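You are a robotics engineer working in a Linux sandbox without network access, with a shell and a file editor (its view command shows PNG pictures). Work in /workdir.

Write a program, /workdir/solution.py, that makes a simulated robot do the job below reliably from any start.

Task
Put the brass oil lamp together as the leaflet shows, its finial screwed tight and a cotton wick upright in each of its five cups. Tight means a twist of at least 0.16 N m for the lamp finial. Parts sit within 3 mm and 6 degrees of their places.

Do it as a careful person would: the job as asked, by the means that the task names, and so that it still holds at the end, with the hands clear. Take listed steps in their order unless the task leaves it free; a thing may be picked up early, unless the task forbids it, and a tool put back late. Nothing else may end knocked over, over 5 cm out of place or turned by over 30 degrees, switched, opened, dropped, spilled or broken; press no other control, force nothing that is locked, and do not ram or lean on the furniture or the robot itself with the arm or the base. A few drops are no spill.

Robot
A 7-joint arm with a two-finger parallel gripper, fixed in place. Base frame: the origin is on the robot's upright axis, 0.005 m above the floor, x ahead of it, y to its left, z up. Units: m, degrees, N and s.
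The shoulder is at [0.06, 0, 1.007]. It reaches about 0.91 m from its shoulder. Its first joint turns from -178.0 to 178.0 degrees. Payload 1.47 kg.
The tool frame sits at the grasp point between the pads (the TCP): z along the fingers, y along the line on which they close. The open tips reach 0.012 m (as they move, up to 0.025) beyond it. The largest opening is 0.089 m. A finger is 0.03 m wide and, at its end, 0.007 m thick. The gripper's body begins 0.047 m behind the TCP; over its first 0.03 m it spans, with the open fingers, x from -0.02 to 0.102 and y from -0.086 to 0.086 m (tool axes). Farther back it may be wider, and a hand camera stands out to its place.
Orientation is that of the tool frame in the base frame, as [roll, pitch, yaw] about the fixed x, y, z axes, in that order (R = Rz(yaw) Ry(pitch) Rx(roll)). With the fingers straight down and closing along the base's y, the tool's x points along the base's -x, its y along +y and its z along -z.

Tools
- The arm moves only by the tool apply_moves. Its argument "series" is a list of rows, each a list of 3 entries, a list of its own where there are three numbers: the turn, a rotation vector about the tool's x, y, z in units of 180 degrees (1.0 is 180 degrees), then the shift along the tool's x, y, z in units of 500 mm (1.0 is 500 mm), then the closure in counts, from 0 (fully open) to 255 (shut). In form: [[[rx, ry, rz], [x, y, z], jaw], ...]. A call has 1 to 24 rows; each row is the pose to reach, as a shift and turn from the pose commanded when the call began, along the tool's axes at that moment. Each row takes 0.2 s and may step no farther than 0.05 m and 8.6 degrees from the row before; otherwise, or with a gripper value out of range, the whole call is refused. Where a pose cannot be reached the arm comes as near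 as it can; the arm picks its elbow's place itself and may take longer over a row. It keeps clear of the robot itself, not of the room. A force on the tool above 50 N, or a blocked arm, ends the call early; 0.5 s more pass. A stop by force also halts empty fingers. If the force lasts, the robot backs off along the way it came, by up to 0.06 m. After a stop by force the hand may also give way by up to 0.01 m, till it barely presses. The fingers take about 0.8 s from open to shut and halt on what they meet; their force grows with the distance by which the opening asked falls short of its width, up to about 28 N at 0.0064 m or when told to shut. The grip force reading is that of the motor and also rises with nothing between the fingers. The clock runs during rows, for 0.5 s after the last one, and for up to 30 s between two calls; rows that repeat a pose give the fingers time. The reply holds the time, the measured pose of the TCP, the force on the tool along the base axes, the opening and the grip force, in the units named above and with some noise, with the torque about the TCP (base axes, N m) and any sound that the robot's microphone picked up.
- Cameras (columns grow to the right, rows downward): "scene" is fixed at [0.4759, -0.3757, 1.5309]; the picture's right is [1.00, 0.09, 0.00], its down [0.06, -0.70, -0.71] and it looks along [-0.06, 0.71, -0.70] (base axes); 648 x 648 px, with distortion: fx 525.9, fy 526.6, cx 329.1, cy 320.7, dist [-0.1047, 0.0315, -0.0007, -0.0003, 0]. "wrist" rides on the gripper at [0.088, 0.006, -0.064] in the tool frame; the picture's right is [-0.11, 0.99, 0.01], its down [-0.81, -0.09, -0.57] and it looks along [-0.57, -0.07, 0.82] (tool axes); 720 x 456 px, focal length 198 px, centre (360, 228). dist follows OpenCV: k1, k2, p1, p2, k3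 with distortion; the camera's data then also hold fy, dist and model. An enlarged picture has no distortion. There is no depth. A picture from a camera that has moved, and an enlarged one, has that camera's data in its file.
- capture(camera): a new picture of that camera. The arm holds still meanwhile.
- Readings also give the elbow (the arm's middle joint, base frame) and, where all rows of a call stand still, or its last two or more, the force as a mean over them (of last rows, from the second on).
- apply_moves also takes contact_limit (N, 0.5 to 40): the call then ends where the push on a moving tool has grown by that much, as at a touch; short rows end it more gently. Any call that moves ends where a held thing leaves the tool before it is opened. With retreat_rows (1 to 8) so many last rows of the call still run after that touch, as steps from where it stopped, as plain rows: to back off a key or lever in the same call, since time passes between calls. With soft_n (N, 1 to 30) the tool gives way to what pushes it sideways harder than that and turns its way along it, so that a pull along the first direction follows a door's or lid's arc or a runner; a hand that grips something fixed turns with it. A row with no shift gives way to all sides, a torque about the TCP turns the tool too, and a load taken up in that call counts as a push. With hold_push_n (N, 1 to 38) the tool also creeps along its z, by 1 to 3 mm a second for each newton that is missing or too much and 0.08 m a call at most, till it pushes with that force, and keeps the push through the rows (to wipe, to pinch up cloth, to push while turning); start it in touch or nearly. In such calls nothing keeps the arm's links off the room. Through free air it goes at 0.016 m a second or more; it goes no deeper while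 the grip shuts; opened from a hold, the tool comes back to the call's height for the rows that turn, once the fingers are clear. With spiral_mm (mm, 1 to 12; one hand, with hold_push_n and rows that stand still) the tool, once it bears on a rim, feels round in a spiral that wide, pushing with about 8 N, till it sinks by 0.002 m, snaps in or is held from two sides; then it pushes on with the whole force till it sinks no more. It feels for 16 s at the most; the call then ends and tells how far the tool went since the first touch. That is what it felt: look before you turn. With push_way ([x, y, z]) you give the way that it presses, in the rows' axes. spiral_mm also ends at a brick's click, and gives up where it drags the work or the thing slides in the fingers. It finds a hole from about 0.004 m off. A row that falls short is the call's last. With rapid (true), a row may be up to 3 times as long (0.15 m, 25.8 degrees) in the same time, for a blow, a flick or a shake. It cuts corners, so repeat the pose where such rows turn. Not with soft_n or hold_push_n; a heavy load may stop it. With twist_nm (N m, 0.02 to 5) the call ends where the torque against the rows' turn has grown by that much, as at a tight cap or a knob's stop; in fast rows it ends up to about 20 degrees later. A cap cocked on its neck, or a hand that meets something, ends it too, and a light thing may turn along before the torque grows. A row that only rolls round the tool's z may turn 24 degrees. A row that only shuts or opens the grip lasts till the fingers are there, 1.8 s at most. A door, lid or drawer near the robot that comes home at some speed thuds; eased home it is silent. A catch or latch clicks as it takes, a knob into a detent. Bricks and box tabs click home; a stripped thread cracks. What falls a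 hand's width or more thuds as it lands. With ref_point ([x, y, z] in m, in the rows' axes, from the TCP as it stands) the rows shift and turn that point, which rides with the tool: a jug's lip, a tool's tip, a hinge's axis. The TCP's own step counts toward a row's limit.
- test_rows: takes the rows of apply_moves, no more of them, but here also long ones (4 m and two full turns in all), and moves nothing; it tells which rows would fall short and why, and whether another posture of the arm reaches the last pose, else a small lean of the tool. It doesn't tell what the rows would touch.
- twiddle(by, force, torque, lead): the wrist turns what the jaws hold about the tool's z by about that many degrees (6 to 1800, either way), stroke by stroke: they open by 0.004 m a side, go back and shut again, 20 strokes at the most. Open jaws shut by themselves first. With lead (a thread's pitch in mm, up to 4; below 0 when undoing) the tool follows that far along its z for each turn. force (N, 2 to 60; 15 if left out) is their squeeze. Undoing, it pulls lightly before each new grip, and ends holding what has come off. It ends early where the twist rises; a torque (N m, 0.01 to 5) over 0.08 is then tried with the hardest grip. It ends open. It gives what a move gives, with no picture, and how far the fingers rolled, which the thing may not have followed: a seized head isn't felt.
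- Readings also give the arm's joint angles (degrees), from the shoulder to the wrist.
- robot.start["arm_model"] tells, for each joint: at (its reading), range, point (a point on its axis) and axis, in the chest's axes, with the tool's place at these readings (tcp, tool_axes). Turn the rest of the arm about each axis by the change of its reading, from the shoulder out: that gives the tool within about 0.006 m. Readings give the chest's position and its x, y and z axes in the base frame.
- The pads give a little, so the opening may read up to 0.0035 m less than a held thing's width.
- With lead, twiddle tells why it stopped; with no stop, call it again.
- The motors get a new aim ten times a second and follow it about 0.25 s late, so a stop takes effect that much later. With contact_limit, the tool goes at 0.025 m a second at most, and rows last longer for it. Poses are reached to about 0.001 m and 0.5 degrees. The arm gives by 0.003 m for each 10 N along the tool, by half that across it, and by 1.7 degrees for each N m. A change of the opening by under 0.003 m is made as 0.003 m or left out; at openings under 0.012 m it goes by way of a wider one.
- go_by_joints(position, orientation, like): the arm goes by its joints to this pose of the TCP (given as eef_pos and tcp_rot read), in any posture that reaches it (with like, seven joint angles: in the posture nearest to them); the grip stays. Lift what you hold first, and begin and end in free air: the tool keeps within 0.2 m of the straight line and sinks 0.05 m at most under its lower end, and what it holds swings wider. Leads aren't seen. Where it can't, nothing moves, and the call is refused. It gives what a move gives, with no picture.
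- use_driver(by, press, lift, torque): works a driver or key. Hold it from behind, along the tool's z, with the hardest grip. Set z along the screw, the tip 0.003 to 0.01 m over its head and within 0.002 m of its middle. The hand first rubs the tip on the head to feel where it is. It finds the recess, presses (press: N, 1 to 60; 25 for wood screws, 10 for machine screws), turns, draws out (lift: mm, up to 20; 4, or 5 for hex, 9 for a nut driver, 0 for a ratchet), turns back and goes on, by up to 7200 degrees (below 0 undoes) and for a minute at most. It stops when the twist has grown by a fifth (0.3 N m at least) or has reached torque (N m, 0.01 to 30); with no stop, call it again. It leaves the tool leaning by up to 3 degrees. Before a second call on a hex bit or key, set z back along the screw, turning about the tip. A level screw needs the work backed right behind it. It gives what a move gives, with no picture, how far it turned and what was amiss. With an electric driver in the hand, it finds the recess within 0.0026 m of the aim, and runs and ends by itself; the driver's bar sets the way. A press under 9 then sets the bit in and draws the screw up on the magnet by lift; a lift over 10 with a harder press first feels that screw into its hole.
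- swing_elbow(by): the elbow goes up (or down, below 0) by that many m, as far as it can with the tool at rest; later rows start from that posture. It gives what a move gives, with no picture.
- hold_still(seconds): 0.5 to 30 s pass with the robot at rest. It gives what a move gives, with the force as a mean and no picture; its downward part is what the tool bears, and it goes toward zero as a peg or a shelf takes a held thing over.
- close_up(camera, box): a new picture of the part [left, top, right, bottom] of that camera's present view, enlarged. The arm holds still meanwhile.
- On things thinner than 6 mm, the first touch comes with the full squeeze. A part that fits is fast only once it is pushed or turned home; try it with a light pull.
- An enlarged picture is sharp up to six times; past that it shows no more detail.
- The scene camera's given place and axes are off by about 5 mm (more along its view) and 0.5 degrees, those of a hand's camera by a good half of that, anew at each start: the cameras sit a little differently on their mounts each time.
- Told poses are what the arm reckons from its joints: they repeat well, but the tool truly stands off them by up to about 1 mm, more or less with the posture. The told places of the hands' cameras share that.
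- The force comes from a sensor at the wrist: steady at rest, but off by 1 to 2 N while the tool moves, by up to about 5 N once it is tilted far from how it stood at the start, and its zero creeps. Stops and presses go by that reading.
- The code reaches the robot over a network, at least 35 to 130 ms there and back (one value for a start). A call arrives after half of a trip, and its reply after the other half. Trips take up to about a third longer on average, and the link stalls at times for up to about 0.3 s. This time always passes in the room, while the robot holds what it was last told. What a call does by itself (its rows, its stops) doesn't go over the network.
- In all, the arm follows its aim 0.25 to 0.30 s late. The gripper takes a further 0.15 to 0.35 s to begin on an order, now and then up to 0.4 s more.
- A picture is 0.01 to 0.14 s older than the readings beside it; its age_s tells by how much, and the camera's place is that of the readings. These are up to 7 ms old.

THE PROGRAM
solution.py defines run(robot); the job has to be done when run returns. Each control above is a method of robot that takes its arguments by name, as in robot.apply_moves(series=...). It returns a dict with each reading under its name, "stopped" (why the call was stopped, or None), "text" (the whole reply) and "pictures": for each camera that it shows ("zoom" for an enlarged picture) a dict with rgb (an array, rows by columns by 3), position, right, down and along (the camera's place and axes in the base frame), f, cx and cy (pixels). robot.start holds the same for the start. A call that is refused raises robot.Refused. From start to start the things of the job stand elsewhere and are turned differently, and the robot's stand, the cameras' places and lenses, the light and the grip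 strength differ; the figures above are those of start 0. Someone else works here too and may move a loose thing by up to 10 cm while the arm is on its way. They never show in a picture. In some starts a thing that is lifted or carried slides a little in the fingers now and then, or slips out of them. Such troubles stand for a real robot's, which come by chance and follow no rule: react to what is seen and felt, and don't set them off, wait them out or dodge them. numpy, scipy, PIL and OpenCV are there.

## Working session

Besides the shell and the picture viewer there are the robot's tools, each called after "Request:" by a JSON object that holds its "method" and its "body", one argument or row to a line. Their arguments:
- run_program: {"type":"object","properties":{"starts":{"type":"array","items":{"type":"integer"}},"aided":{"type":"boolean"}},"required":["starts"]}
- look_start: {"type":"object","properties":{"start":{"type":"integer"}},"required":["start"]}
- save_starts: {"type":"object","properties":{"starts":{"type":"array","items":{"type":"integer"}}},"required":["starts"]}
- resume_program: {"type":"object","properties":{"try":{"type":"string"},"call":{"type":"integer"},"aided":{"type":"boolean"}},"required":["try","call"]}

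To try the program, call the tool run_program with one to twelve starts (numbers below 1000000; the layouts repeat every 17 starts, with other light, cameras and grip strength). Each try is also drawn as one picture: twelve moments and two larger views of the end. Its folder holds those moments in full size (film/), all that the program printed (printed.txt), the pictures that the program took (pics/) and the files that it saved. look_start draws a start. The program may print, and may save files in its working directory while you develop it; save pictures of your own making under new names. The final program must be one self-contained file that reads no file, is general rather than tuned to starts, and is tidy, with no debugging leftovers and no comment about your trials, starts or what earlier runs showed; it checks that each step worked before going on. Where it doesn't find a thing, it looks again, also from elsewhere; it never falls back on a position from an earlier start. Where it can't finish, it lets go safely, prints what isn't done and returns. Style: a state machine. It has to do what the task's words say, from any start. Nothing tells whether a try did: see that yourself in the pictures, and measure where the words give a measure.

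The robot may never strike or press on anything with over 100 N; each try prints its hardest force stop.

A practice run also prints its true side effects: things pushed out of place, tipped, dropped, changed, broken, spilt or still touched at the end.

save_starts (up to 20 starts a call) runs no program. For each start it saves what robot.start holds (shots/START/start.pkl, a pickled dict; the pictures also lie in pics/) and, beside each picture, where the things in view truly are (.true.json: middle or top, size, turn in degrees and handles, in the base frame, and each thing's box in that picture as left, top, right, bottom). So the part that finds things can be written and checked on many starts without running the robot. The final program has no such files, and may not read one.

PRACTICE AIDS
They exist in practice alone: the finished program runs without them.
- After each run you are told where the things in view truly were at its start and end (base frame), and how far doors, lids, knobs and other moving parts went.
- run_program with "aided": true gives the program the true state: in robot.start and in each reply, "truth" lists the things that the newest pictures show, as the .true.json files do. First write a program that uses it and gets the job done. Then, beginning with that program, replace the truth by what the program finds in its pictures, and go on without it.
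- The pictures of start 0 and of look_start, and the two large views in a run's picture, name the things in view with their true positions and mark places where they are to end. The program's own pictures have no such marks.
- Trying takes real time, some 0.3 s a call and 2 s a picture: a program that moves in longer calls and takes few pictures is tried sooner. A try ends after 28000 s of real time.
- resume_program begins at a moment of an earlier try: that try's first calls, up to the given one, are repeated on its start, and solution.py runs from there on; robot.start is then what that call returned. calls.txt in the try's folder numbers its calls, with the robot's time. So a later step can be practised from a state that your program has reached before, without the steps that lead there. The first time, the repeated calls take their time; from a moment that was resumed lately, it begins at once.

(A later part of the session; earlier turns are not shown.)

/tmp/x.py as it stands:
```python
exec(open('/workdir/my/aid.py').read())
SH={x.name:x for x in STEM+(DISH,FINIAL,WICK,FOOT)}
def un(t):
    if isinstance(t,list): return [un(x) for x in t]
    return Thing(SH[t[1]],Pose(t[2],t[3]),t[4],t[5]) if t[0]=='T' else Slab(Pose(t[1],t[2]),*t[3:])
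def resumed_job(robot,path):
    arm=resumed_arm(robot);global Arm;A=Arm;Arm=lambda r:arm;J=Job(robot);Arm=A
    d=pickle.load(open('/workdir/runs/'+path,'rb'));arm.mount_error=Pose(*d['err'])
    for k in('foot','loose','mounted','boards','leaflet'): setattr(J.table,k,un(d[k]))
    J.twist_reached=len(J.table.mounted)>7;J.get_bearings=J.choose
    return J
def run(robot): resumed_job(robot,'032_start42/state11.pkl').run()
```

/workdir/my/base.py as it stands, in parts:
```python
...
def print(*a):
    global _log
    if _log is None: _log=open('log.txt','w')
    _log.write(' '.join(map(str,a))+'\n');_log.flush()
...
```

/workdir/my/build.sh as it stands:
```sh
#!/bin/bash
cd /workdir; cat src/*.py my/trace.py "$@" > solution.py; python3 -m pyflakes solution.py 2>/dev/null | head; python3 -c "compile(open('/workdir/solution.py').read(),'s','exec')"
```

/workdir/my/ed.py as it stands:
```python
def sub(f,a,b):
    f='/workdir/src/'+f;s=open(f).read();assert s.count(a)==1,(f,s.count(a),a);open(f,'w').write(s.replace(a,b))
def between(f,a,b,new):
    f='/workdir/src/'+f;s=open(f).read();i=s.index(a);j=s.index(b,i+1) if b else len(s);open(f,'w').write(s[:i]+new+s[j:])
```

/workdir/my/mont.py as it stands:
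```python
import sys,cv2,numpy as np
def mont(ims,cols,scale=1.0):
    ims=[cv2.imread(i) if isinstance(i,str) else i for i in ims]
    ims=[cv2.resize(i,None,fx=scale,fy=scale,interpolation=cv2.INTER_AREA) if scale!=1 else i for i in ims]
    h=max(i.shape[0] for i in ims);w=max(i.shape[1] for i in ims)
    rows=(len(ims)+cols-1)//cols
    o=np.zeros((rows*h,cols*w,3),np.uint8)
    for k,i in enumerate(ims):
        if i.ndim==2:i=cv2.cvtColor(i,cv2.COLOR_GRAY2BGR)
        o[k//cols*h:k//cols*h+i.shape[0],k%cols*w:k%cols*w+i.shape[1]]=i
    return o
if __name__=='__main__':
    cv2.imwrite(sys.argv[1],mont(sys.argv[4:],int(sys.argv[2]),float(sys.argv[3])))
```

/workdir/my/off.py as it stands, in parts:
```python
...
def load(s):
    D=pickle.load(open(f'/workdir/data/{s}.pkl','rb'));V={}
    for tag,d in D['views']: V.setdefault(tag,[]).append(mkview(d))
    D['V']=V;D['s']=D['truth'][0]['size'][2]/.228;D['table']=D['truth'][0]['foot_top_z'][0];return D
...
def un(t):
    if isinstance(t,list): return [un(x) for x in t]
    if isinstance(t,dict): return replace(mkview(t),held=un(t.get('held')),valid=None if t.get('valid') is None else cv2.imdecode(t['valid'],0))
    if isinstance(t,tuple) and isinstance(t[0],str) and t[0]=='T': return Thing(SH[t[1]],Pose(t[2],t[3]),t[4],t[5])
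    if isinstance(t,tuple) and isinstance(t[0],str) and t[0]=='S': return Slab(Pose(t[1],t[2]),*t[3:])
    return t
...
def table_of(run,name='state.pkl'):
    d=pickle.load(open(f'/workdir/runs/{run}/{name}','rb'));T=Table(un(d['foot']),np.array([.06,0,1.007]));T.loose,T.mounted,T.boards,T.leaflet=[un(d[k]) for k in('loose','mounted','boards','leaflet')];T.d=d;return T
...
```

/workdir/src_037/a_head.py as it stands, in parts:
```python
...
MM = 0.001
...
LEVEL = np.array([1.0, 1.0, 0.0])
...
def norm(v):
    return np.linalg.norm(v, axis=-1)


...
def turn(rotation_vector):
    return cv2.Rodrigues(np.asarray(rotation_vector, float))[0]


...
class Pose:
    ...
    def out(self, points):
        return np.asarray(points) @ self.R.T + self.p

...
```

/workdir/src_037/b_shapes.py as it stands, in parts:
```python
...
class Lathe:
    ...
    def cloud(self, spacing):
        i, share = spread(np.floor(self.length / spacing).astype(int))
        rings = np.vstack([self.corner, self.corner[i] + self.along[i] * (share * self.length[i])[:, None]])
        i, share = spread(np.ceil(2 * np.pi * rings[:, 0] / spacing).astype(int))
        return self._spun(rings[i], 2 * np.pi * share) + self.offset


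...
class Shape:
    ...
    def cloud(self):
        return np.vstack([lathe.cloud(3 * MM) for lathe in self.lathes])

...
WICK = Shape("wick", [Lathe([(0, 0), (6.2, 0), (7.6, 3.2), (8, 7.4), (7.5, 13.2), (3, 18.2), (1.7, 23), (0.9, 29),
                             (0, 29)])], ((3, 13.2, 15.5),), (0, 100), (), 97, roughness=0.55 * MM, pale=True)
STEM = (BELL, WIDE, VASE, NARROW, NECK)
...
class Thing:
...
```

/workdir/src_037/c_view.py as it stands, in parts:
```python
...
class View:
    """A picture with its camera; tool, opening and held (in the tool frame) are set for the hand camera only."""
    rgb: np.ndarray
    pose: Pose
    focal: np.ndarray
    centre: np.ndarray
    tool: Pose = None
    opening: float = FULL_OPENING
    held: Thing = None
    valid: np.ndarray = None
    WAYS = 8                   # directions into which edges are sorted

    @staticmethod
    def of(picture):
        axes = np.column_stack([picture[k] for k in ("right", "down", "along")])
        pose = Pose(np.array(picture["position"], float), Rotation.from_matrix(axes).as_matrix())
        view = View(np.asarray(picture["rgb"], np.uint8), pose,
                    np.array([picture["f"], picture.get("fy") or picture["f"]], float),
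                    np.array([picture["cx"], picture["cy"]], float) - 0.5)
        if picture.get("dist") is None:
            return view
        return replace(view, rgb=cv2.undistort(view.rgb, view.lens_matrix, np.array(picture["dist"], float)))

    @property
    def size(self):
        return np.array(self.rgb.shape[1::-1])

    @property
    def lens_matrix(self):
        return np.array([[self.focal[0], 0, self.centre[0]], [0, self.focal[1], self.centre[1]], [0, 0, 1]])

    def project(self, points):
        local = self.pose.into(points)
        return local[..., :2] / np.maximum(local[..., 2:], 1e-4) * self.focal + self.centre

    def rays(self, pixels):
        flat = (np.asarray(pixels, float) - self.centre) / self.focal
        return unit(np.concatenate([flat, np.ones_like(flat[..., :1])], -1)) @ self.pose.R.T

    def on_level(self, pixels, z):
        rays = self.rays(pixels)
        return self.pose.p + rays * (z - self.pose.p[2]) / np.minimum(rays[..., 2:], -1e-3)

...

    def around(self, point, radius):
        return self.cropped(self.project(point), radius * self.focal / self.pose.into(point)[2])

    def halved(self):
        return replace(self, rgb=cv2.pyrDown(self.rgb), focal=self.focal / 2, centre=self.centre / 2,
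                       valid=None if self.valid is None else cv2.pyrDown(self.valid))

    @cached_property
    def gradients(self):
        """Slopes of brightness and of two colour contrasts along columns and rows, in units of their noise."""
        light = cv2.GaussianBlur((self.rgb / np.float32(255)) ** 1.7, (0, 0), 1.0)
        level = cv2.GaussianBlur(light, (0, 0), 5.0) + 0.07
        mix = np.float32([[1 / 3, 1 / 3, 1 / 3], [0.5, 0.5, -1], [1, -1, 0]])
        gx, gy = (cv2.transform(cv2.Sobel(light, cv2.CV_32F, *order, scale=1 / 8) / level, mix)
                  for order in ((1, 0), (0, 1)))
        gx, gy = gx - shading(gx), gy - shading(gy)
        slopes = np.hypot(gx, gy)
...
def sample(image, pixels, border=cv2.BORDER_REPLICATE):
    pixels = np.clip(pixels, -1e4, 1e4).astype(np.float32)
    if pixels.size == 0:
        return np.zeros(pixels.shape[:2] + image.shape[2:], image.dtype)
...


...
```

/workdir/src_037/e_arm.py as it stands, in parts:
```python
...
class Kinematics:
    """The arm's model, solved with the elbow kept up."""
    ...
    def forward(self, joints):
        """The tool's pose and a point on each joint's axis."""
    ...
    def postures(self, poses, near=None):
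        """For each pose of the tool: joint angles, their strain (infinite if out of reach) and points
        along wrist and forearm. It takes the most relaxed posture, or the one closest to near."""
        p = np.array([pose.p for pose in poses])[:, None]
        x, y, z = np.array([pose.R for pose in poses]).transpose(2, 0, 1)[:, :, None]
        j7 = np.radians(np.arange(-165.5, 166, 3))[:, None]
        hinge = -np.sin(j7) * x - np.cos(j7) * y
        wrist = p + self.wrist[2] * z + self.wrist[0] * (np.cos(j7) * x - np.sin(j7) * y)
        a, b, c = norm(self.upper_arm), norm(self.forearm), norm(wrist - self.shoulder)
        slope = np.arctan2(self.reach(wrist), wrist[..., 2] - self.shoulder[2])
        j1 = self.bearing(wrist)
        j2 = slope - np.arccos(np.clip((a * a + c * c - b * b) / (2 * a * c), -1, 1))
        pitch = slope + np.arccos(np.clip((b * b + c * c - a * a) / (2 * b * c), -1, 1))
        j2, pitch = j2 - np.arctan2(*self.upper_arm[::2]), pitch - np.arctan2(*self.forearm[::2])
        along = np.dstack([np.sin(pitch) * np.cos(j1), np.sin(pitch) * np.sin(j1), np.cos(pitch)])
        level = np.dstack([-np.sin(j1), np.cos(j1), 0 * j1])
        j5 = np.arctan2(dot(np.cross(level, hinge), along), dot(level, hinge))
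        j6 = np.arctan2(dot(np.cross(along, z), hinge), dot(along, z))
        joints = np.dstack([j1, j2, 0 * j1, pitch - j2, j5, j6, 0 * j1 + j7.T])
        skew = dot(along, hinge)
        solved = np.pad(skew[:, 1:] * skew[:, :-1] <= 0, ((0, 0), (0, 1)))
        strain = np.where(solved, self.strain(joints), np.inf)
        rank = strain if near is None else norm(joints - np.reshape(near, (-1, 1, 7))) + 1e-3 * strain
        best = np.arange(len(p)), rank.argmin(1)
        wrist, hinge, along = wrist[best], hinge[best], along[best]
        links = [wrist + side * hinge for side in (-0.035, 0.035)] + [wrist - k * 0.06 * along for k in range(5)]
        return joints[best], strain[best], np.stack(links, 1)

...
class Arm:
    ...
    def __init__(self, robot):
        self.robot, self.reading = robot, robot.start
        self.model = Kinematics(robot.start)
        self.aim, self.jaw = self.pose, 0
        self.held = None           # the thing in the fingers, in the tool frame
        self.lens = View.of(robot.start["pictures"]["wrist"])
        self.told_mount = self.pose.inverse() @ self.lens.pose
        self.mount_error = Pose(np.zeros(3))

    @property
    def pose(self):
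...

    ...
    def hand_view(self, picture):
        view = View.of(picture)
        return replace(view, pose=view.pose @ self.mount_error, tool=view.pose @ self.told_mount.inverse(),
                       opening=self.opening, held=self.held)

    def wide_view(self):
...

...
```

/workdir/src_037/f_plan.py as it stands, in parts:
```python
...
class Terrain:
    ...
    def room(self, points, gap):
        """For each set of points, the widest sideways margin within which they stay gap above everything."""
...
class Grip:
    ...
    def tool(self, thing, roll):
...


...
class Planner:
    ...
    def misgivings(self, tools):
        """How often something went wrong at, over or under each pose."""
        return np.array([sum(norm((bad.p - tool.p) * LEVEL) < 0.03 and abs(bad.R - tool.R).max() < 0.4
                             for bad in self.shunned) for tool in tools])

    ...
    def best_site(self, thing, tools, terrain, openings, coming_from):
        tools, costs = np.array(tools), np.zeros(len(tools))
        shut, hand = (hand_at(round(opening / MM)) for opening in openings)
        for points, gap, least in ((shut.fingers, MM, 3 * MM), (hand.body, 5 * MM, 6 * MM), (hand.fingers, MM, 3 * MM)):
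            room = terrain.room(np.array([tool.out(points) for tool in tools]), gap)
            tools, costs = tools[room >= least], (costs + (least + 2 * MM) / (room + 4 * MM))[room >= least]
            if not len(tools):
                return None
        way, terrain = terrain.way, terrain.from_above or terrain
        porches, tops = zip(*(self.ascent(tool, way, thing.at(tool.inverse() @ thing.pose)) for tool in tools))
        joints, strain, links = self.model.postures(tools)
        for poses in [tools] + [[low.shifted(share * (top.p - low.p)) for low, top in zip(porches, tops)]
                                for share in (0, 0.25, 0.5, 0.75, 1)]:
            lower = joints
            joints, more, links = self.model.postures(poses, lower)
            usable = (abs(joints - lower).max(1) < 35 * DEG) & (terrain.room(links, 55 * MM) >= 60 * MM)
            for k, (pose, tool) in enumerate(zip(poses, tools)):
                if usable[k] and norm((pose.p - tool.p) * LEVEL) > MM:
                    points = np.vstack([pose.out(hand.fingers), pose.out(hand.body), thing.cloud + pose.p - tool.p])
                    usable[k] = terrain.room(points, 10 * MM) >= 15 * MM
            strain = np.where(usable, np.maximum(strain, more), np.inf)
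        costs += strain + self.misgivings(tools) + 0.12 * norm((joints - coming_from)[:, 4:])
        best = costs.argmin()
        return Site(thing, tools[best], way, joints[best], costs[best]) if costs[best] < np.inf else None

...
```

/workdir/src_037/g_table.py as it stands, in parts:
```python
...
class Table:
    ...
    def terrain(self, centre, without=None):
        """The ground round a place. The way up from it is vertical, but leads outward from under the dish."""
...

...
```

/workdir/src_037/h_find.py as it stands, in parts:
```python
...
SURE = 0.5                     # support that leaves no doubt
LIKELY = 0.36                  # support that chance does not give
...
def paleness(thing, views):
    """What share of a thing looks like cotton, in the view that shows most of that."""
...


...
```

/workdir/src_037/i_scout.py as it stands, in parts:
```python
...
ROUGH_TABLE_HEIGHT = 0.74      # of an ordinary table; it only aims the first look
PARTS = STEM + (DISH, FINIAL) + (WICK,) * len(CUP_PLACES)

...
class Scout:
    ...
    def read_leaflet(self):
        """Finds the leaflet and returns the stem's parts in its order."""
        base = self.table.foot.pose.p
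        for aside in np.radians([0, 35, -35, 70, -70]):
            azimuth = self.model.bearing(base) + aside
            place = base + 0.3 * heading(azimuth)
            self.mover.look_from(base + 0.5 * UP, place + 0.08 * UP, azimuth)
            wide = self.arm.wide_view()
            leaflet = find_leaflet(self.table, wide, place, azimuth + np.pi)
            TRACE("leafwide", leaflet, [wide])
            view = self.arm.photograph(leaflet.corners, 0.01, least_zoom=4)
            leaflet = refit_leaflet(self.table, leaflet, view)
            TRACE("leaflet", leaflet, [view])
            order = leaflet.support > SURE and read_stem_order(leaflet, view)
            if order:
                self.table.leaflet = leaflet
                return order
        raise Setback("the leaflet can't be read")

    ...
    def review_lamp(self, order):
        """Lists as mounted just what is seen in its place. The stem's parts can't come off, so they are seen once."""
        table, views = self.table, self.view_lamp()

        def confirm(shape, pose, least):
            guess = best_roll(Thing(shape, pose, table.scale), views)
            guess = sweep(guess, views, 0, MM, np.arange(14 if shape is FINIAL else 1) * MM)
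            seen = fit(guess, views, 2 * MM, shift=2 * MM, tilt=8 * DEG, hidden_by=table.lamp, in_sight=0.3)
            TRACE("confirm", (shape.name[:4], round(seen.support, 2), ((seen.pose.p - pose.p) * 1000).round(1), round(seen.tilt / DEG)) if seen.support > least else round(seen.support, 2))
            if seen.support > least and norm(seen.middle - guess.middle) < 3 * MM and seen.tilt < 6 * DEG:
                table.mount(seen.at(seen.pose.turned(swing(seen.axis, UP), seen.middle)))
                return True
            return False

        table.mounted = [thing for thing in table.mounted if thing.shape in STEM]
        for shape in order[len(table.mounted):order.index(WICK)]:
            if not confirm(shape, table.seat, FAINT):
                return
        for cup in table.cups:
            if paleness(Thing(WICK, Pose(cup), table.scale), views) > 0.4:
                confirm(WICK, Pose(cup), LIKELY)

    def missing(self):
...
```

View /tmp/a.jpg

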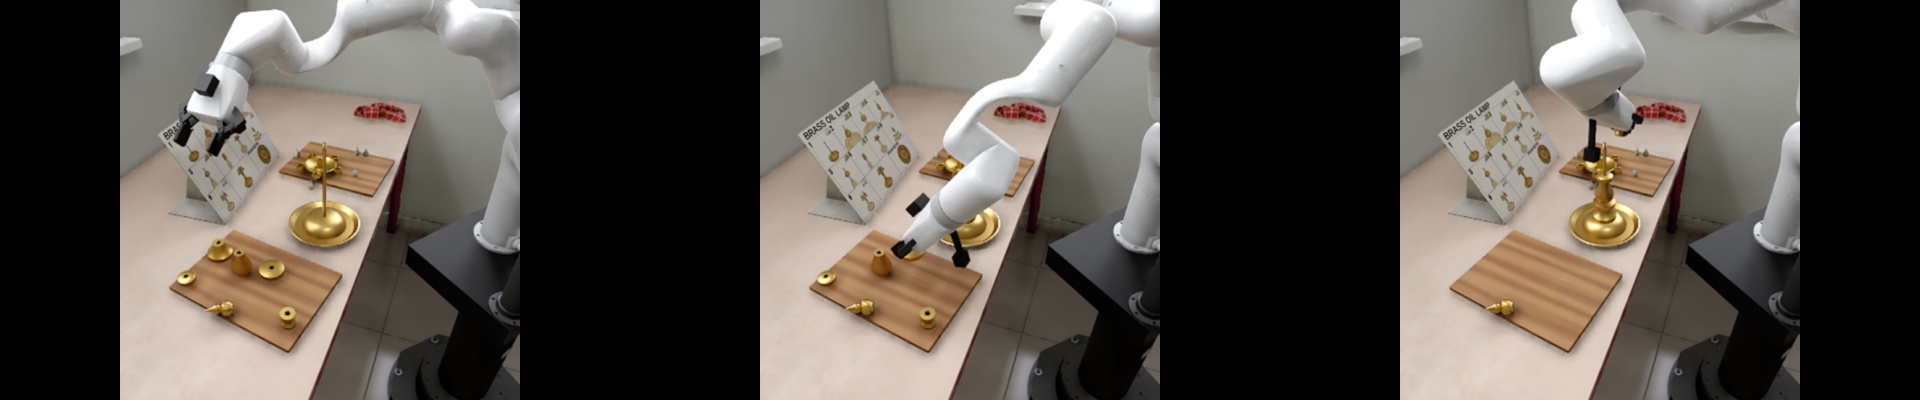

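```bash
cd /workdir && awk '$2>94 && $2<99' runs/037_start60/calls.txt; cat my/aid.py; cat my/aid.py > /tmp/x.py; cat >> /tmp/x.py <<'E'
def run(robot):
    s=robot.start;print(s['joint angles'],s['elbow'],s['eef_pos'],s['stopped'])
    robot.capture(camera='scene')
E
bash my/build.sh /tmp/x.py
```

```text
110 95.0 s hold_still
111 95.1 s close_up
112 97.0 s apply_moves
113 97.8 s apply_moves
def shape_of(n):
    for k,s in (('foot',FOOT),('bell',BELL),('wide',WIDE),('vase',VASE),('narrow',NARROW),('neck',NECK),('dish',DISH),('finial',FINIAL),('cotton',WICK)):
        if k in n: return s
def true_thing(t,s,az=None):
    sh=shape_of(t['name']);R=turn(UP*t['yaw']*DEG)@turn([0,-t['tilt']*DEG,0])
    if az is not None: R=turn(UP*az)@turn([0,t['tilt']*DEG,0])
    if sh is DISH:
        R=R@turn(UP*90*DEG);return Thing(sh,Pose(np.array(t['centre'])-R[:,2]*sh.height*s/2-R[:,0]*.0054*s,R),s)
    if sh is FOOT: R=np.eye(3)
    return Thing(sh,Pose(np.array(t['centre'])-R[:,2]*sh.height*s/2,R),s)
def furnish(T,more):
    for k,t in more.items():
        R=turn(UP*t['yaw']*DEG)
        if 'board' in k: T.boards.append(Slab(Pose(np.r_[t['centre'][:2],t['foot_top_z'][1]],R),np.array(t['size'][:2])/2))
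        if 'leaflet' in k: T.leaflet=Slab(Pose(np.array(t['centre'])-R[:,1]*.02,R@turn([60*DEG,0,0])),np.array([.2,.145]))
def resumed_arm(robot):
    import pickle
    if 'wrist' in robot.start.get('pictures',{}) and 'arm_model' in robot.start and robot.start['time']<.1: return Arm(robot)
    S=pickle.load(open('/workdir/shots/0/start.pkl','rb'))
    r=robot.hold_still(seconds=.5)
    robot.start={**S,**r,'pictures':robot.capture(camera='wrist')['pictures'],'arm_model':S['arm_model']}
    arm=Arm(robot);arm.model=Kinematics(S)
    arm.jaw=255 if r['grip_force']>15 else round(255*(1-r['opening']/FULL_OPENING))
    return arm
```

Request:
{"method": "resume_program", "body": {
  "try": "037_start60",
  "call": 112
}}

```text
start 60: the program ran to its end; ended at 97 s after 1 calls; force stops 0; side effects: none; picture: runs/038_start60/film.png
truly, at the start (base frame, m): lamp foot middle [0.339, 0.352, 0.862], turned 110.0 degrees; lamp bell middle [0.371, 0.624, 0.769], turned -141.0 degrees; wide lamp collar middle [0.252, 0.546, 0.759], turned -60.0 degrees; lamp vase middle [0.291, 0.602, 0.78], turned -161.0 degrees; narrow lamp collar middle [0.327, 0.719, 0.759], turned 31.0 degrees; lamp neck middle [0.111, 0.58, 0.767], turned 128.0 degrees; lamp oil dish middle [0.568, 0.215, 0.77], turned -168.0 degrees; cotton wick middle [0.505, 0.292, 0.755], turned 141.0 degrees; cotton wick middle [0.479, 0.149, 0.766], turned 30.0 degrees; cotton wick middle [0.561, 0.046, 0.766], turned -66.0 degrees; cotton wick middle [0.678, 0.242, 0.766], turned -102.0 degrees; cotton wick middle [0.582, 0.066, 0.766], turned -174.0 degrees; lamp finial middle [0.204, 0.687, 0.766], turned 65.0 degrees; lamp wick board middle [0.561, 0.157, 0.745], turned -58.0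 degrees
truly, at the end (base frame, m): lamp foot middle [0.339, 0.352, 0.862], turned 110.0 degrees; lamp bell middle [0.371, 0.624, 0.769], turned -141.0 degrees; wide lamp collar middle [0.252, 0.546, 0.759], turned -60.0 degrees; lamp vase middle [0.291, 0.602, 0.78], turned -161.0 degrees; narrow lamp collar middle [0.327, 0.719, 0.759], turned 31.0 degrees; lamp neck middle [0.111, 0.58, 0.767], turned 128.0 degrees; lamp oil dish middle [0.568, 0.215, 0.77], turned -168.0 degrees; cotton wick middle [0.505, 0.292, 0.755], turned 141.0 degrees; cotton wick middle [0.479, 0.149, 0.766], turned 30.0 degrees; cotton wick middle [0.561, 0.046, 0.766], turned -66.0 degrees; cotton wick middle [0.582, 0.066, 0.766], turned -174.0 degrees; lamp finial middle [0.204, 0.687, 0.766], turned 65.0 degrees; lamp stem board middle [0.248, 0.587, 0.745], turned -61.0 degrees; oil lamp leaflet middle [0.677, 0.484, 0.864], turned -48.0 degrees
[50.2, 45.5, 2.9, 85.8, 65.7, 48.9, 65.9] [0.215, 0.1899, 1.1749] [0.3747, 0.6198, 0.826] stopped in row 7: the arm was blocked; the commanded pose is now the measured one
```

Request:
{"method": "save_starts", "body": {
  "starts": [100,101,102,103,104,105,106,107,108,109,110,111,112,113,114,115,116,117,118,119]
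}}

```text
shots/100: start.pkl, pics/000_scene.true.json, pics/000_wrist.true.json
shots/101: start.pkl, pics/000_scene.true.json, pics/000_wrist.true.json
shots/102: start.pkl, pics/000_scene.true.json, pics/000_wrist.true.json
shots/103: start.pkl, pics/000_scene.true.json, pics/000_wrist.true.json
shots/104: start.pkl, pics/000_scene.true.json, pics/000_wrist.true.json
shots/105: start.pkl, pics/000_scene.true.json, pics/000_wrist.true.json
shots/106: start.pkl, pics/000_scene.true.json, pics/000_wrist.true.json
shots/107: start.pkl, pics/000_scene.true.json, pics/000_wrist.true.json
shots/108: start.pkl, pics/000_scene.true.json, pics/000_wrist.true.json
shots/109: start.pkl, pics/000_scene.true.json, pics/000_wrist.true.json
shots/110: start.pkl, pics/000_scene.true.json, pics/000_wrist.true.json
shots/111: start.pkl, pics/000_scene.true.json, pics/000_wrist.true.json
shots/112: start.pkl, pics/000_scene.true.json, pics/000_wrist.true.json
shots/113: start.pkl, pics/000_scene.true.json, pics/000_wrist.true.json
shots/114: start.pkl, pics/000_scene.true.json, pics/000_wrist.true.json
shots/115: start.pkl, pics/000_scene.true.json, pics/000_wrist.true.json
shots/116: start.pkl, pics/000_scene.true.json, pics/000_wrist.true.json
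shots/117: start.pkl, pics/000_scene.true.json, pics/000_wrist.true.json
shots/118: start.pkl, pics/000_scene.true.json, pics/000_wrist.true.json
shots/119: start.pkl, pics/000_scene.true.json, pics/000_wrist.true.json
```

```bash
cd /workdir && cat > my/t31.py <<'E'
exec(open('/workdir/my/off.py').read())
import json
T=table_of('037_start60','state0.pkl')
st=pickle.load(open(glob.glob('shots/0/start.pkl')[0],'rb'));M=Kinematics(st)
q=np.radians([50.2, 45.5, 2.9, 85.8, 65.7, 48.9, 65.9])
def frames(q):
    R, shift, o = np.eye(3), np.zeros(3), []
    for point, axis, angle in zip(M.points, M.axes, q - M.zero):
        p=R @ point + shift;o.append((p,R@axis));R = R @ turn(axis * angle);shift = p - R @ point
    return o
F=frames(q);w=F[5][0];along=F[4][1];hinge=F[5][1];print(w,along,hinge,F[3][0],M.forward(q)[0].p)
for nm,p in (('rod',T.foot.top),):
    d=p-w;print(nm,d@along*1000,d@hinge*1000,d@np.cross(along,hinge)*1000)
d=T.leaflet.cloud-w;k=norm(d).argmin();d=d[k];print('leaf',d@along*1000,d@hinge*1000,d@np.cross(along,hinge)*1000)
E
python my/t31.py; ls runs/038_start60/pics runs/038_start60/film
```

```text
[0.4  0.44 1.01] [ 0.44  0.61 -0.66] [0.06 0.71 0.7 ] [0.22 0.19 1.17] [0.37 0.62 0.83]
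rod -65.0744315648218 -81.37939239752075 -29.139234319195396
leaf 251.3202333620987 24.435239215235395 63.23845370815745
runs/038_start60/film:
00_0s.png
01_5s.png
02_19s.png
03_24s.png
04_36s.png
05_41s.png
06_53s.png
07_58s.png
08_69s.png
09_91s.png
10_97s.png
11_97s.png

runs/038_start60/pics:
128_scene.json
128_scene.png
```

View /workdir/runs/038_start60/film.png

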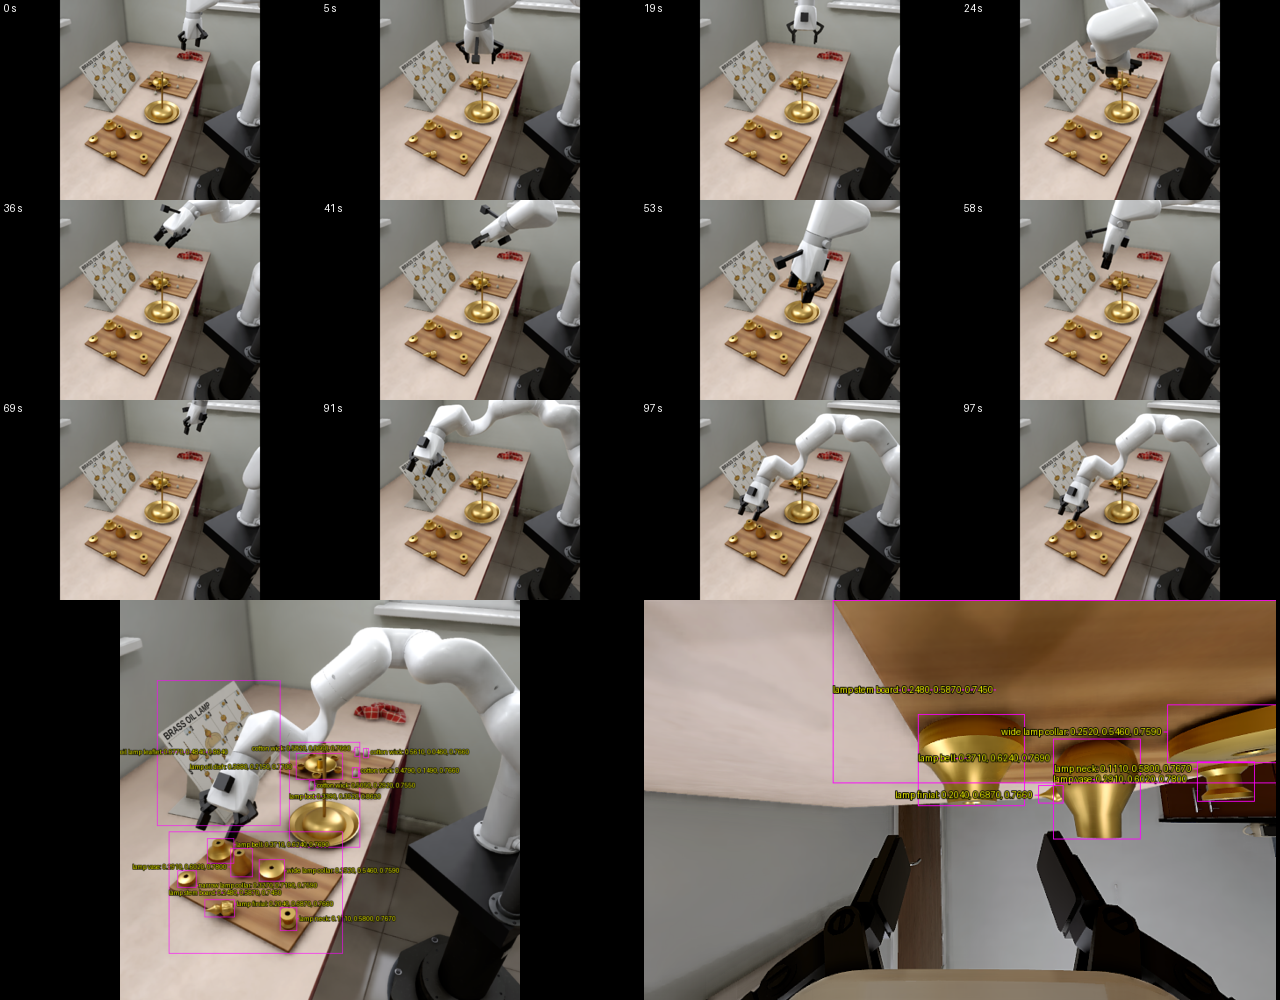

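```bash
cd /workdir && python - <<'E'
exec(open('my/ed.py').read())
sub('e_arm.py','''        links = [wrist + side * hinge for side in (-0.035, 0.035)] + [wrist - k * 0.06 * along for k in range(5)]
''','''        bracket = [wrist - 0.05 * hinge - k * 0.05 * along for k in range(3)]       # where the forearm bows out
        links = [wrist + 0.035 * hinge] + bracket + [wrist - k * 0.04 * along for k in range(7)]
''')
sub('f_plan.py','''        """How often something went wrong at, over or under each pose."""
        return np.array([sum(norm((bad.p - tool.p) * LEVEL) < 0.03 and abs(bad.R - tool.R).max() < 0.4
                             for bad in self.shunned) for tool in tools])''','''        """A cost that grows steeply with how often something went wrong at, over or under each pose."""
        return np.array([sum(norm((bad.p - tool.p) * LEVEL) < 0.03 and abs(bad.R - tool.R).max() < 0.4
                             for bad in self.shunned) for tool in tools]) ** 3''')
sub('f_plan.py','''            strain = np.where(usable, np.maximum(strain, more), np.inf)''','''            cramped = terrain.room(links, 85 * MM) < 60 * MM
            strain = np.where(usable, np.maximum(strain, more + 1.5 * cramped), np.inf)''')
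E
ls shots/100/pics; python - <<'E'
import cv2,numpy as np
ims=[cv2.resize(cv2.imread(f'/workdir/shots/{s}/pics/000_wrist.png'),(300,190),interpolation=cv2.INTER_AREA) for s in range(100,120)]
for s,i in zip(range(100,120),ims): cv2.putText(i,str(s),(3,14),0,.5,(0,0,255))
cv2.imwrite('/tmp/a.jpg',np.vstack([np.hstack(ims[i:i+5]) for i in range(0,20,5)]))
E
```

```text
000_scene.json
000_scene.png
000_scene.true.json
000_wrist.json
000_wrist.png
000_wrist.true.json
```

View /tmp/a.jpg

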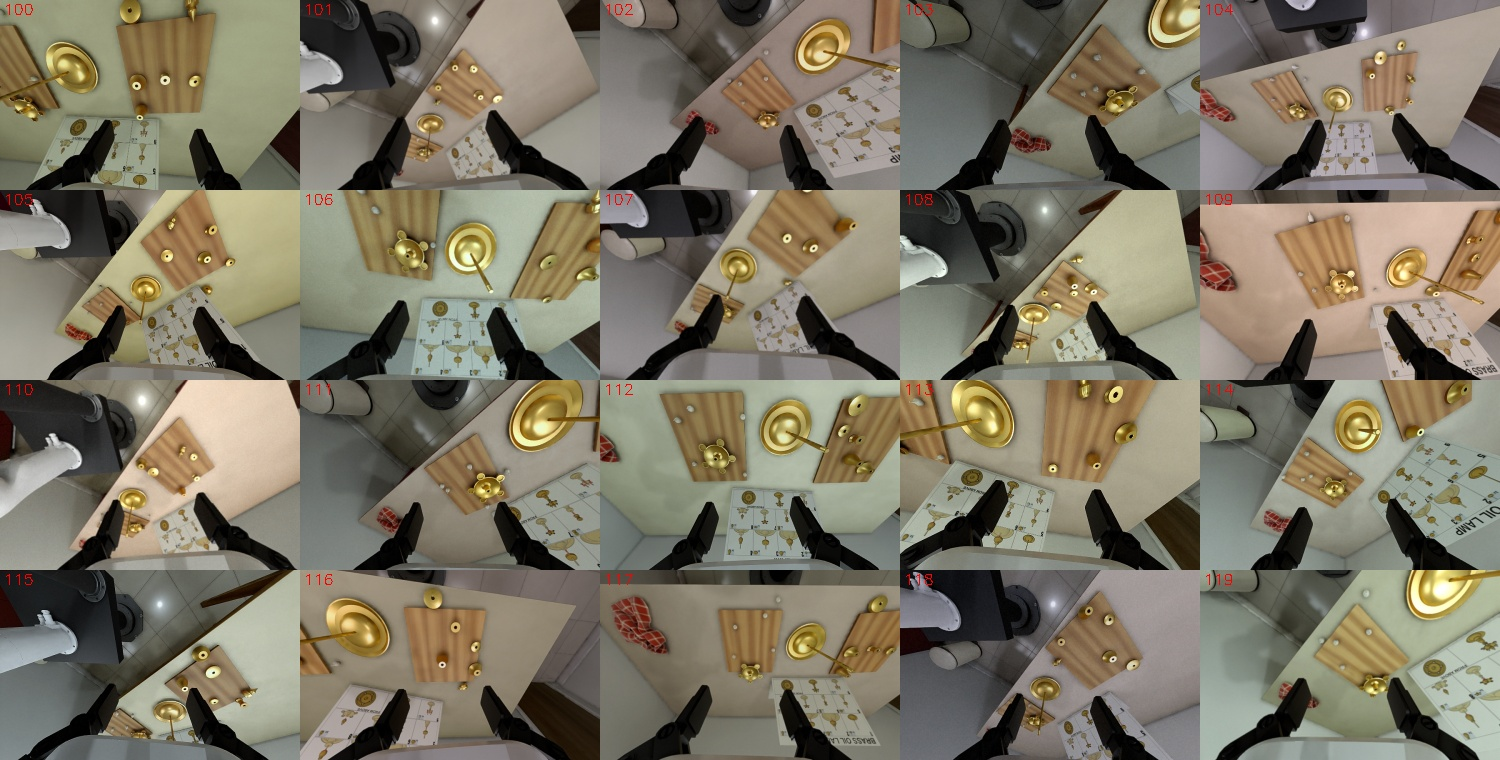

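```bash
cd /workdir && cat > my/t30.py <<'E'
exec(open('/workdir/my/off.py').read())
def sat(v,P):
    c=sample(cv2.blur(v.rgb,(3,3)),v.project(P)[None])[0].astype(float);return (c[:,0]-c[:,2])/(c[:,0]+c[:,2]+8),c
ims=[]
for r in sys.argv[1:]:
    L=sorted(glob.glob(f'runs/{r}/d*_leaflet.pkl'))
    if not L: continue
    d=pickle.load(open(L[-1],'rb'));l,v=un(d['what']),un(d['views'])[0];s,c=sat(v,l.cloud[::5][:30000]);paper=np.median(s);pc=np.median(c,0)
    o=[]
    for f in sorted(glob.glob(f'runs/{r}/d*_leafwide.pkl'))[:3]:
        v=un(pickle.load(open(f,'rb'))['views'])[0];P=v.tool.out([[.028,y,z] for y in np.linspace(-.02,.02,9) for z in (-.07,-.066,-.062)]);s,c=sat(v,P);o+=[np.median(s),np.median(c[:,0]),np.median(sat(v,l.cloud[::5][:30000])[0])]
    if r in('037_start60','028_start1'):
        im=v.rgb[...,::-1].copy()
        for u in v.project(P): cv2.circle(im,tuple(u.astype(int)),1,(0,0,255))
        ims.append(im)
    print(r,f'paper {paper:.2f}',pc,np.array(o),flush=True)
cv2.imwrite('/tmp/a.jpg',np.hstack(ims))
E
python my/t30.py $(ls runs | grep -E '^0(26|28|31|32|37)_')
```

```text
026_start0 paper 0.01 [140. 142. 138.] [  0.01 232.     0.04]
026_start3 paper 0.05 [144. 140. 130.] [  0.03 200.     0.08]
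026_start6 paper 0.03 [163. 164. 154.] [ -0.02 221.     0.03]
026_start7 paper 0.03 [192. 183. 180.] [  0.   254.     0.07]
028_start1 paper -0.03 [175.  178.5 186. ] [ -0.03 241.     0.01]
028_start2 paper 0.01 [160. 153. 157.] [ -0.04 200.     0.  ]
028_start3 paper 0.05 [144. 140. 130.] [  0.03 199.     0.08]
028_start4 paper 0.05 [160. 153. 146.] [  0.03 244.     0.06]
028_start5 paper 0.04 [178. 173. 164.] [  0.04 228.     0.08]
028_start9 paper 0.01 [153. 160. 151.] [ -0.01 238.     0.04]
031_start11 paper 0.05 [152. 155. 137.] [  0.03 211.     0.07]
031_start13 paper 0.05 [204. 195. 185.] [ -0.   253.     0.03]
031_start3 paper 0.05 [143. 140. 129.] [  0.03 197.     0.08]
031_start4 paper 0.05 [163. 156. 148.] [  0.03 220.     0.06]
031_start5 paper 0.04 [180. 175. 166.] [  0.04 241.     0.08]
031_start6 paper 0.03 [162. 163. 153.] [ -0.02 226.     0.03]
032_start37 paper 0.01 [162. 166. 158.] [  0.01 116.    -0.03]
032_start42 paper 0.05 [161. 156. 144.] [ 0.08 91.    0.05]
032_start44 paper 0.01 [182. 181. 177.] [  0.   254.     0.05]
032_start46 paper 0.04 [178. 166. 164.] [  0.09 116.     0.04]
032_start48 paper 0.05 [172. 153. 155.] [ -0.01 209.     0.04]
032_start49 paper 0.02 [152. 158. 147.] [  0.12 121.     0.06]
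032_start50 paper 0.03 [153. 152. 143.] [ -0.05 202.    -0.02]
032_start55 paper 0.04 [167. 159. 154.] [ -0.02 217.     0.01]
037_start51 paper 0.02 [170. 158. 164.] [ -0.01 230.     0.04]
037_start52 paper 0.03 [168. 173. 156.] [ -0.06 221.    -0.01]
037_start53 paper -0.00 [145. 148. 146.] [  0.09 172.     0.05]
037_start54 paper 0.06 [177. 166. 156.] [  0.04 254.     0.1 ]
037_start58 paper 0.00 [170. 165. 168.] [ 0.05 75.    0.01]
037_start59 paper 0.03 [165. 160. 156.] [  0.05 201.     0.1 ]
037_start60 paper 0.13 [244. 208. 189.] [  0.   255.     0.1    0.   255.     0.12   0.   255.     0.12]
037_start72 paper 0.00 [169. 176. 168.] [  0.   254.     0.05]
```

View /tmp/a.jpg

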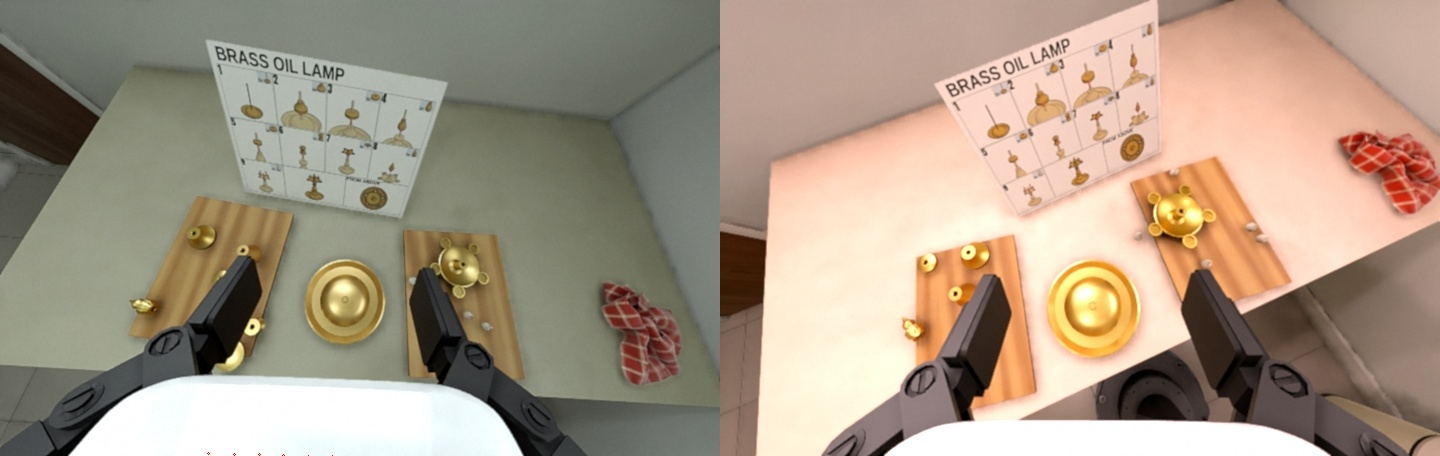

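```bash
cd /workdir && python - <<'E'
exec(open('my/ed.py').read())
sub('c_view.py','''    valid: np.ndarray = None
''','''    valid: np.ndarray = None
    white: float = 0.03        # the redness of white paper in this light
''')
between('c_view.py','''    @cached_property
    def warmth''','''    @cached_property
    def _edge_maps''','''    @property
    def redness(self):
        red, _, blue = cv2.split(cv2.blur(self.rgb, (3, 3)).astype(np.float32))
        return (red - blue) / (red + blue + 8)

    @cached_property
    def warmth(self):
        """From 0 where the picture is pale like cotton or paper to 1 where it is like brass or wood."""
        glare = np.maximum(cv2.blur(self.rgb[..., 0].astype(np.float32), (3, 3)) - 210, 0)
        return np.clip((self.redness - self.white - 0.11 + 0.003 * glare) / 0.1, 0, 1)

''')
sub('e_arm.py','''        self.mount_error = Pose(np.zeros(3))
''','''        self.mount_error, self.white = Pose(np.zeros(3)), View.white
''')
sub('e_arm.py','''opening=self.opening, held=self.held)''','''opening=self.opening, held=self.held, white=self.white)''')
sub('i_scout.py','''            wide = self.arm.wide_view()
''','''            wide = replace(self.arm.wide_view(), white=REDDEST_WHITE)
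''')
sub('i_scout.py','''                self.table.leaflet = leaflet
''','''                self.table.leaflet = leaflet
                self.arm.white = float(np.median(sample(view.redness, view.project(leaflet.cloud[::9])[None])))
''')
sub('i_scout.py','''"""Finds the leaflet and returns the stem's parts in its order."""''','''"""Finds the leaflet and returns the stem's parts in its order. Its paper tells what white looks like."""''')
sub('i_scout.py','''PARTS = STEM''','''REDDEST_WHITE = 0.15           # the redness of paper in very warm light
PARTS = STEM''')
sub('i_scout.py','''            if paleness(Thing(WICK, Pose(cup), table.scale), views) > 0.4:
                confirm(WICK, Pose(cup), LIKELY)
''','''            confirm(WICK, Pose(cup), LIKELY if paleness(Thing(WICK, Pose(cup), table.scale), views) > 0.4 else 1.1 * SURE)
''')
E
cat my/trace.py; cat my/sim.py | head -50; ls my
```

```text
import pickle,time
LOG=open('log.txt','w');NP=[0];T0=time.time()
np.set_printoptions(precision=2,suppress=True,linewidth=200)
def log(*a): print(*[round(float(x),3) if isinstance(x,(float,np.floating)) else x for x in a],file=LOG,flush=True)
def pk(t):
    if isinstance(t,Thing): return ('T',t.shape.name,t.pose.p,t.pose.R,t.scale,t.support)
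    if isinstance(t,Slab): return ('S',t.pose.p,t.pose.R,t.half,t.ruling,t.pale,t.support)
    if isinstance(t,View): return dict(png=cv2.imencode('.png',t.rgb)[1],pose=(t.pose.p,t.pose.R),focal=t.focal,centre=t.centre,tool=(t.tool.p,t.tool.R),opening=t.opening,held=pk(t.held),valid=None if t.valid is None else cv2.imencode('.png',t.valid)[1])
    if isinstance(t,list): return [pk(x) for x in t]
    return t
def desc(t):
    if isinstance(t,Thing): return f'{t.shape.name}@{(t.middle*1000).round(1)} tilt {t.tilt/DEG:.1f} s {t.scale:.3f} sup {t.support:.2f}'
    if isinstance(t,Slab): return f'slab@{(t.middle*1000).round(1)} {(t.half*1000).round(1)} sup {t.support:.2f}'
    if isinstance(t,list): return ' | '.join(str(desc(x)) for x in t)
    return t
def TRACE(tag,what=None,views=()):
    if not isinstance(tag,str): return
    if tag=='store': return store(what.table,what.arm,f'state{len(what.table.mounted)}.pkl')
    if tag=='errand' and what is None: return
    if tag=='errand':
        e=what;a=e.grip.held.axis;what=f'{desc(e.thing)} lean {np.degrees(np.arctan2(a[0],-a[2])):.0f} at {e.grip.held.pose.p*1000} w {e.grip.width*1000:.1f} cost {e.grip.cost:.1f} {e.take.cost:.1f} {e.leave.cost:.1f} to {e.leave.thing.pose.p*1000} {np.degrees(e.take.joints).round()} {np.degrees(e.leave.joints).round()}'
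    if tag=='SETBACK' and not isinstance(what,Setback):
        import traceback;traceback.print_exc()
    if tag=='STATE':
        import resource;what=(*what,resource.getrusage(resource.RUSAGE_SELF).ru_maxrss//1024)
    if tag=='icons': what=np.diag(what)*1000
    if views:
        NP[0]+=1;pickle.dump(dict(tag=tag,what=pk(what),views=pk(list(views))),open(f'd{NP[0]:03d}_{tag}.pkl','wb'))
    log(f'[{time.time()-T0:.0f}s]',NP[0] if views else '',tag,desc(what[-1] if tag=='lamp' else what))
def store(T,arm,name='state.pkl'):
    pickle.dump(dict(err=(arm.mount_error.p,arm.mount_error.R),foot=pk(T.foot),loose=pk(T.loose),mounted=pk(T.mounted),boards=pk(T.boards),leaflet=pk(T.leaflet),truth=arm.robot.start.get('truth')),open(name,'wb'))
exec(open('/workdir/my/off.py').read());exec(open('/workdir/my/aid.py').read())
G=pickle.load(open('/workdir/data/gt.pkl','rb'))
class FakeRobot:
    def __init__(s,n): s.start=pickle.load(open(f'/workdir/shots/{n}/start.pkl','rb'))
def lean_of(g): a=g.held.axis;return round(np.degrees(np.arctan2(a[0],-a[2])))
def job_of(a):
    if '_' in a:
        r,_,st=a.partition(':');s=int(r.split('start')[1])%17;J=Job(FakeRobot(s));T=table_of(r,f'state{st}.pkl' if st else os.path.basename(sorted(glob.glob(f'/workdir/runs/{r}/state*.pkl'))[0]))
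        for k in('foot','loose','mounted','boards','leaflet'): setattr(J.table,k,getattr(T,k))
        if not T.loose: J.table.loose=[T.grounded(Thing(SH[n],Pose(p,R),T.scale)) for n,p,R in G[s]]
        lv=traces(r,'leaflet')
        if lv: J.table.leaflet=refit_leaflet(T,T.leaflet,lv[-1][1][0])
    else:
        s=int(a);J=Job(FakeRobot(s));D=pickle.load(open(f'/workdir/data/{s}.pkl','rb'));sc=D['truth'][0]['size'][2]/.228;T=J.table
        T.foot=true_thing(D['truth'][0],sc);furnish(T,D['more']);T.loose=[T.grounded(Thing(SH[n],Pose(p,R),sc)) for n,p,R in G[s]]
    return J
def simulate(J,quiet=True):
    T=J.table
    for k in range(30):
        if not J.remaining: break
        J.twist_reached=True;t=time.time();st=J.choose().__name__;e=J.errand;dt=time.time()-t
        if st=='take':
            u=e.thing;on=norm((e.leave.thing.middle-T.foot.middle)*LEVEL)<T.foot.radius;T.loose.remove(u)
            if not quiet or u.tilt>.1 or not on or e.take.cost+e.leave.cost>3.5 or e.grip.play<.01:
                print(f"{u.shape.name[:4]}({u.tilt/DEG:.0f}{'' if on else '>%.0f'%(e.leave.thing.tilt/DEG)}):{lean_of(e.grip)}/{e.grip.cost:.1f}{'T'*(e.grip.play<.01)}{'D'*int(e.grip.doubt>.004)}{'E'*int(abs(e.grip.held.axis[1])>.5)},{e.take.cost:.1f}{'n'*int(e.take.joints[5]<0)},{e.leave.cost:.1f}{'n'*int(e.leave.joints[5]<0)} {dt:.0f}s",end=' | ')
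            T.mount(e.leave.thing) if on else T.loose.append(e.leave.thing)
        else:
            for u in T.loose:
                r=u.shape is J.remaining[0] and J.planner.stroke(u,J.arm.joints)
                if r: break
            if not r: print('STUCK',J.remaining[0].name,end=' ');return False
            site,sh=r;ac=unit(np.cross(UP,u.axis));mv=sh-ac*(ac@sh)*(1-1/1.6)
            print('stroke',u.shape.name[:4],(mv*1000).round()[:2],'across %.0f'%(mv@ac*1000),'lean %.0f'%(angle_between(site.tool.R[:,2],-UP)/DEG),end=' | ')
            T.loose.remove(u);T.loose.append(u.at(u.pose.shifted(mv)))
    return not J.remaining
if __name__=='__main__':
  for a in sys.argv[1:]:
    print(a,end=': ');simulate(job_of(a));print(flush=True)
a.png
aid.py
all.txt
b.png
base.py
brief.py
build.sh
cal.py
collect.py
collect2.py
ed.py
exp0.py
exp1.py
exp2.py
exp3.py
exp4.py
exp5.py
geo.py
m0.png
m1.png
m2.png
mont.py
nasty.py
off.py
par.sh
prof.py
rect.py
res.py
show.py
sim.py
t1.py
t10.py
t11.py
t12.py
t2.py
t20.py
t21.py
t22.py
t23.py
t3.py
t30.py
t31.py
t4.py
t5.py
t6.py
t7.py
t8.py
t9.py
trace.py
v1.py
v2.py
why.py
```

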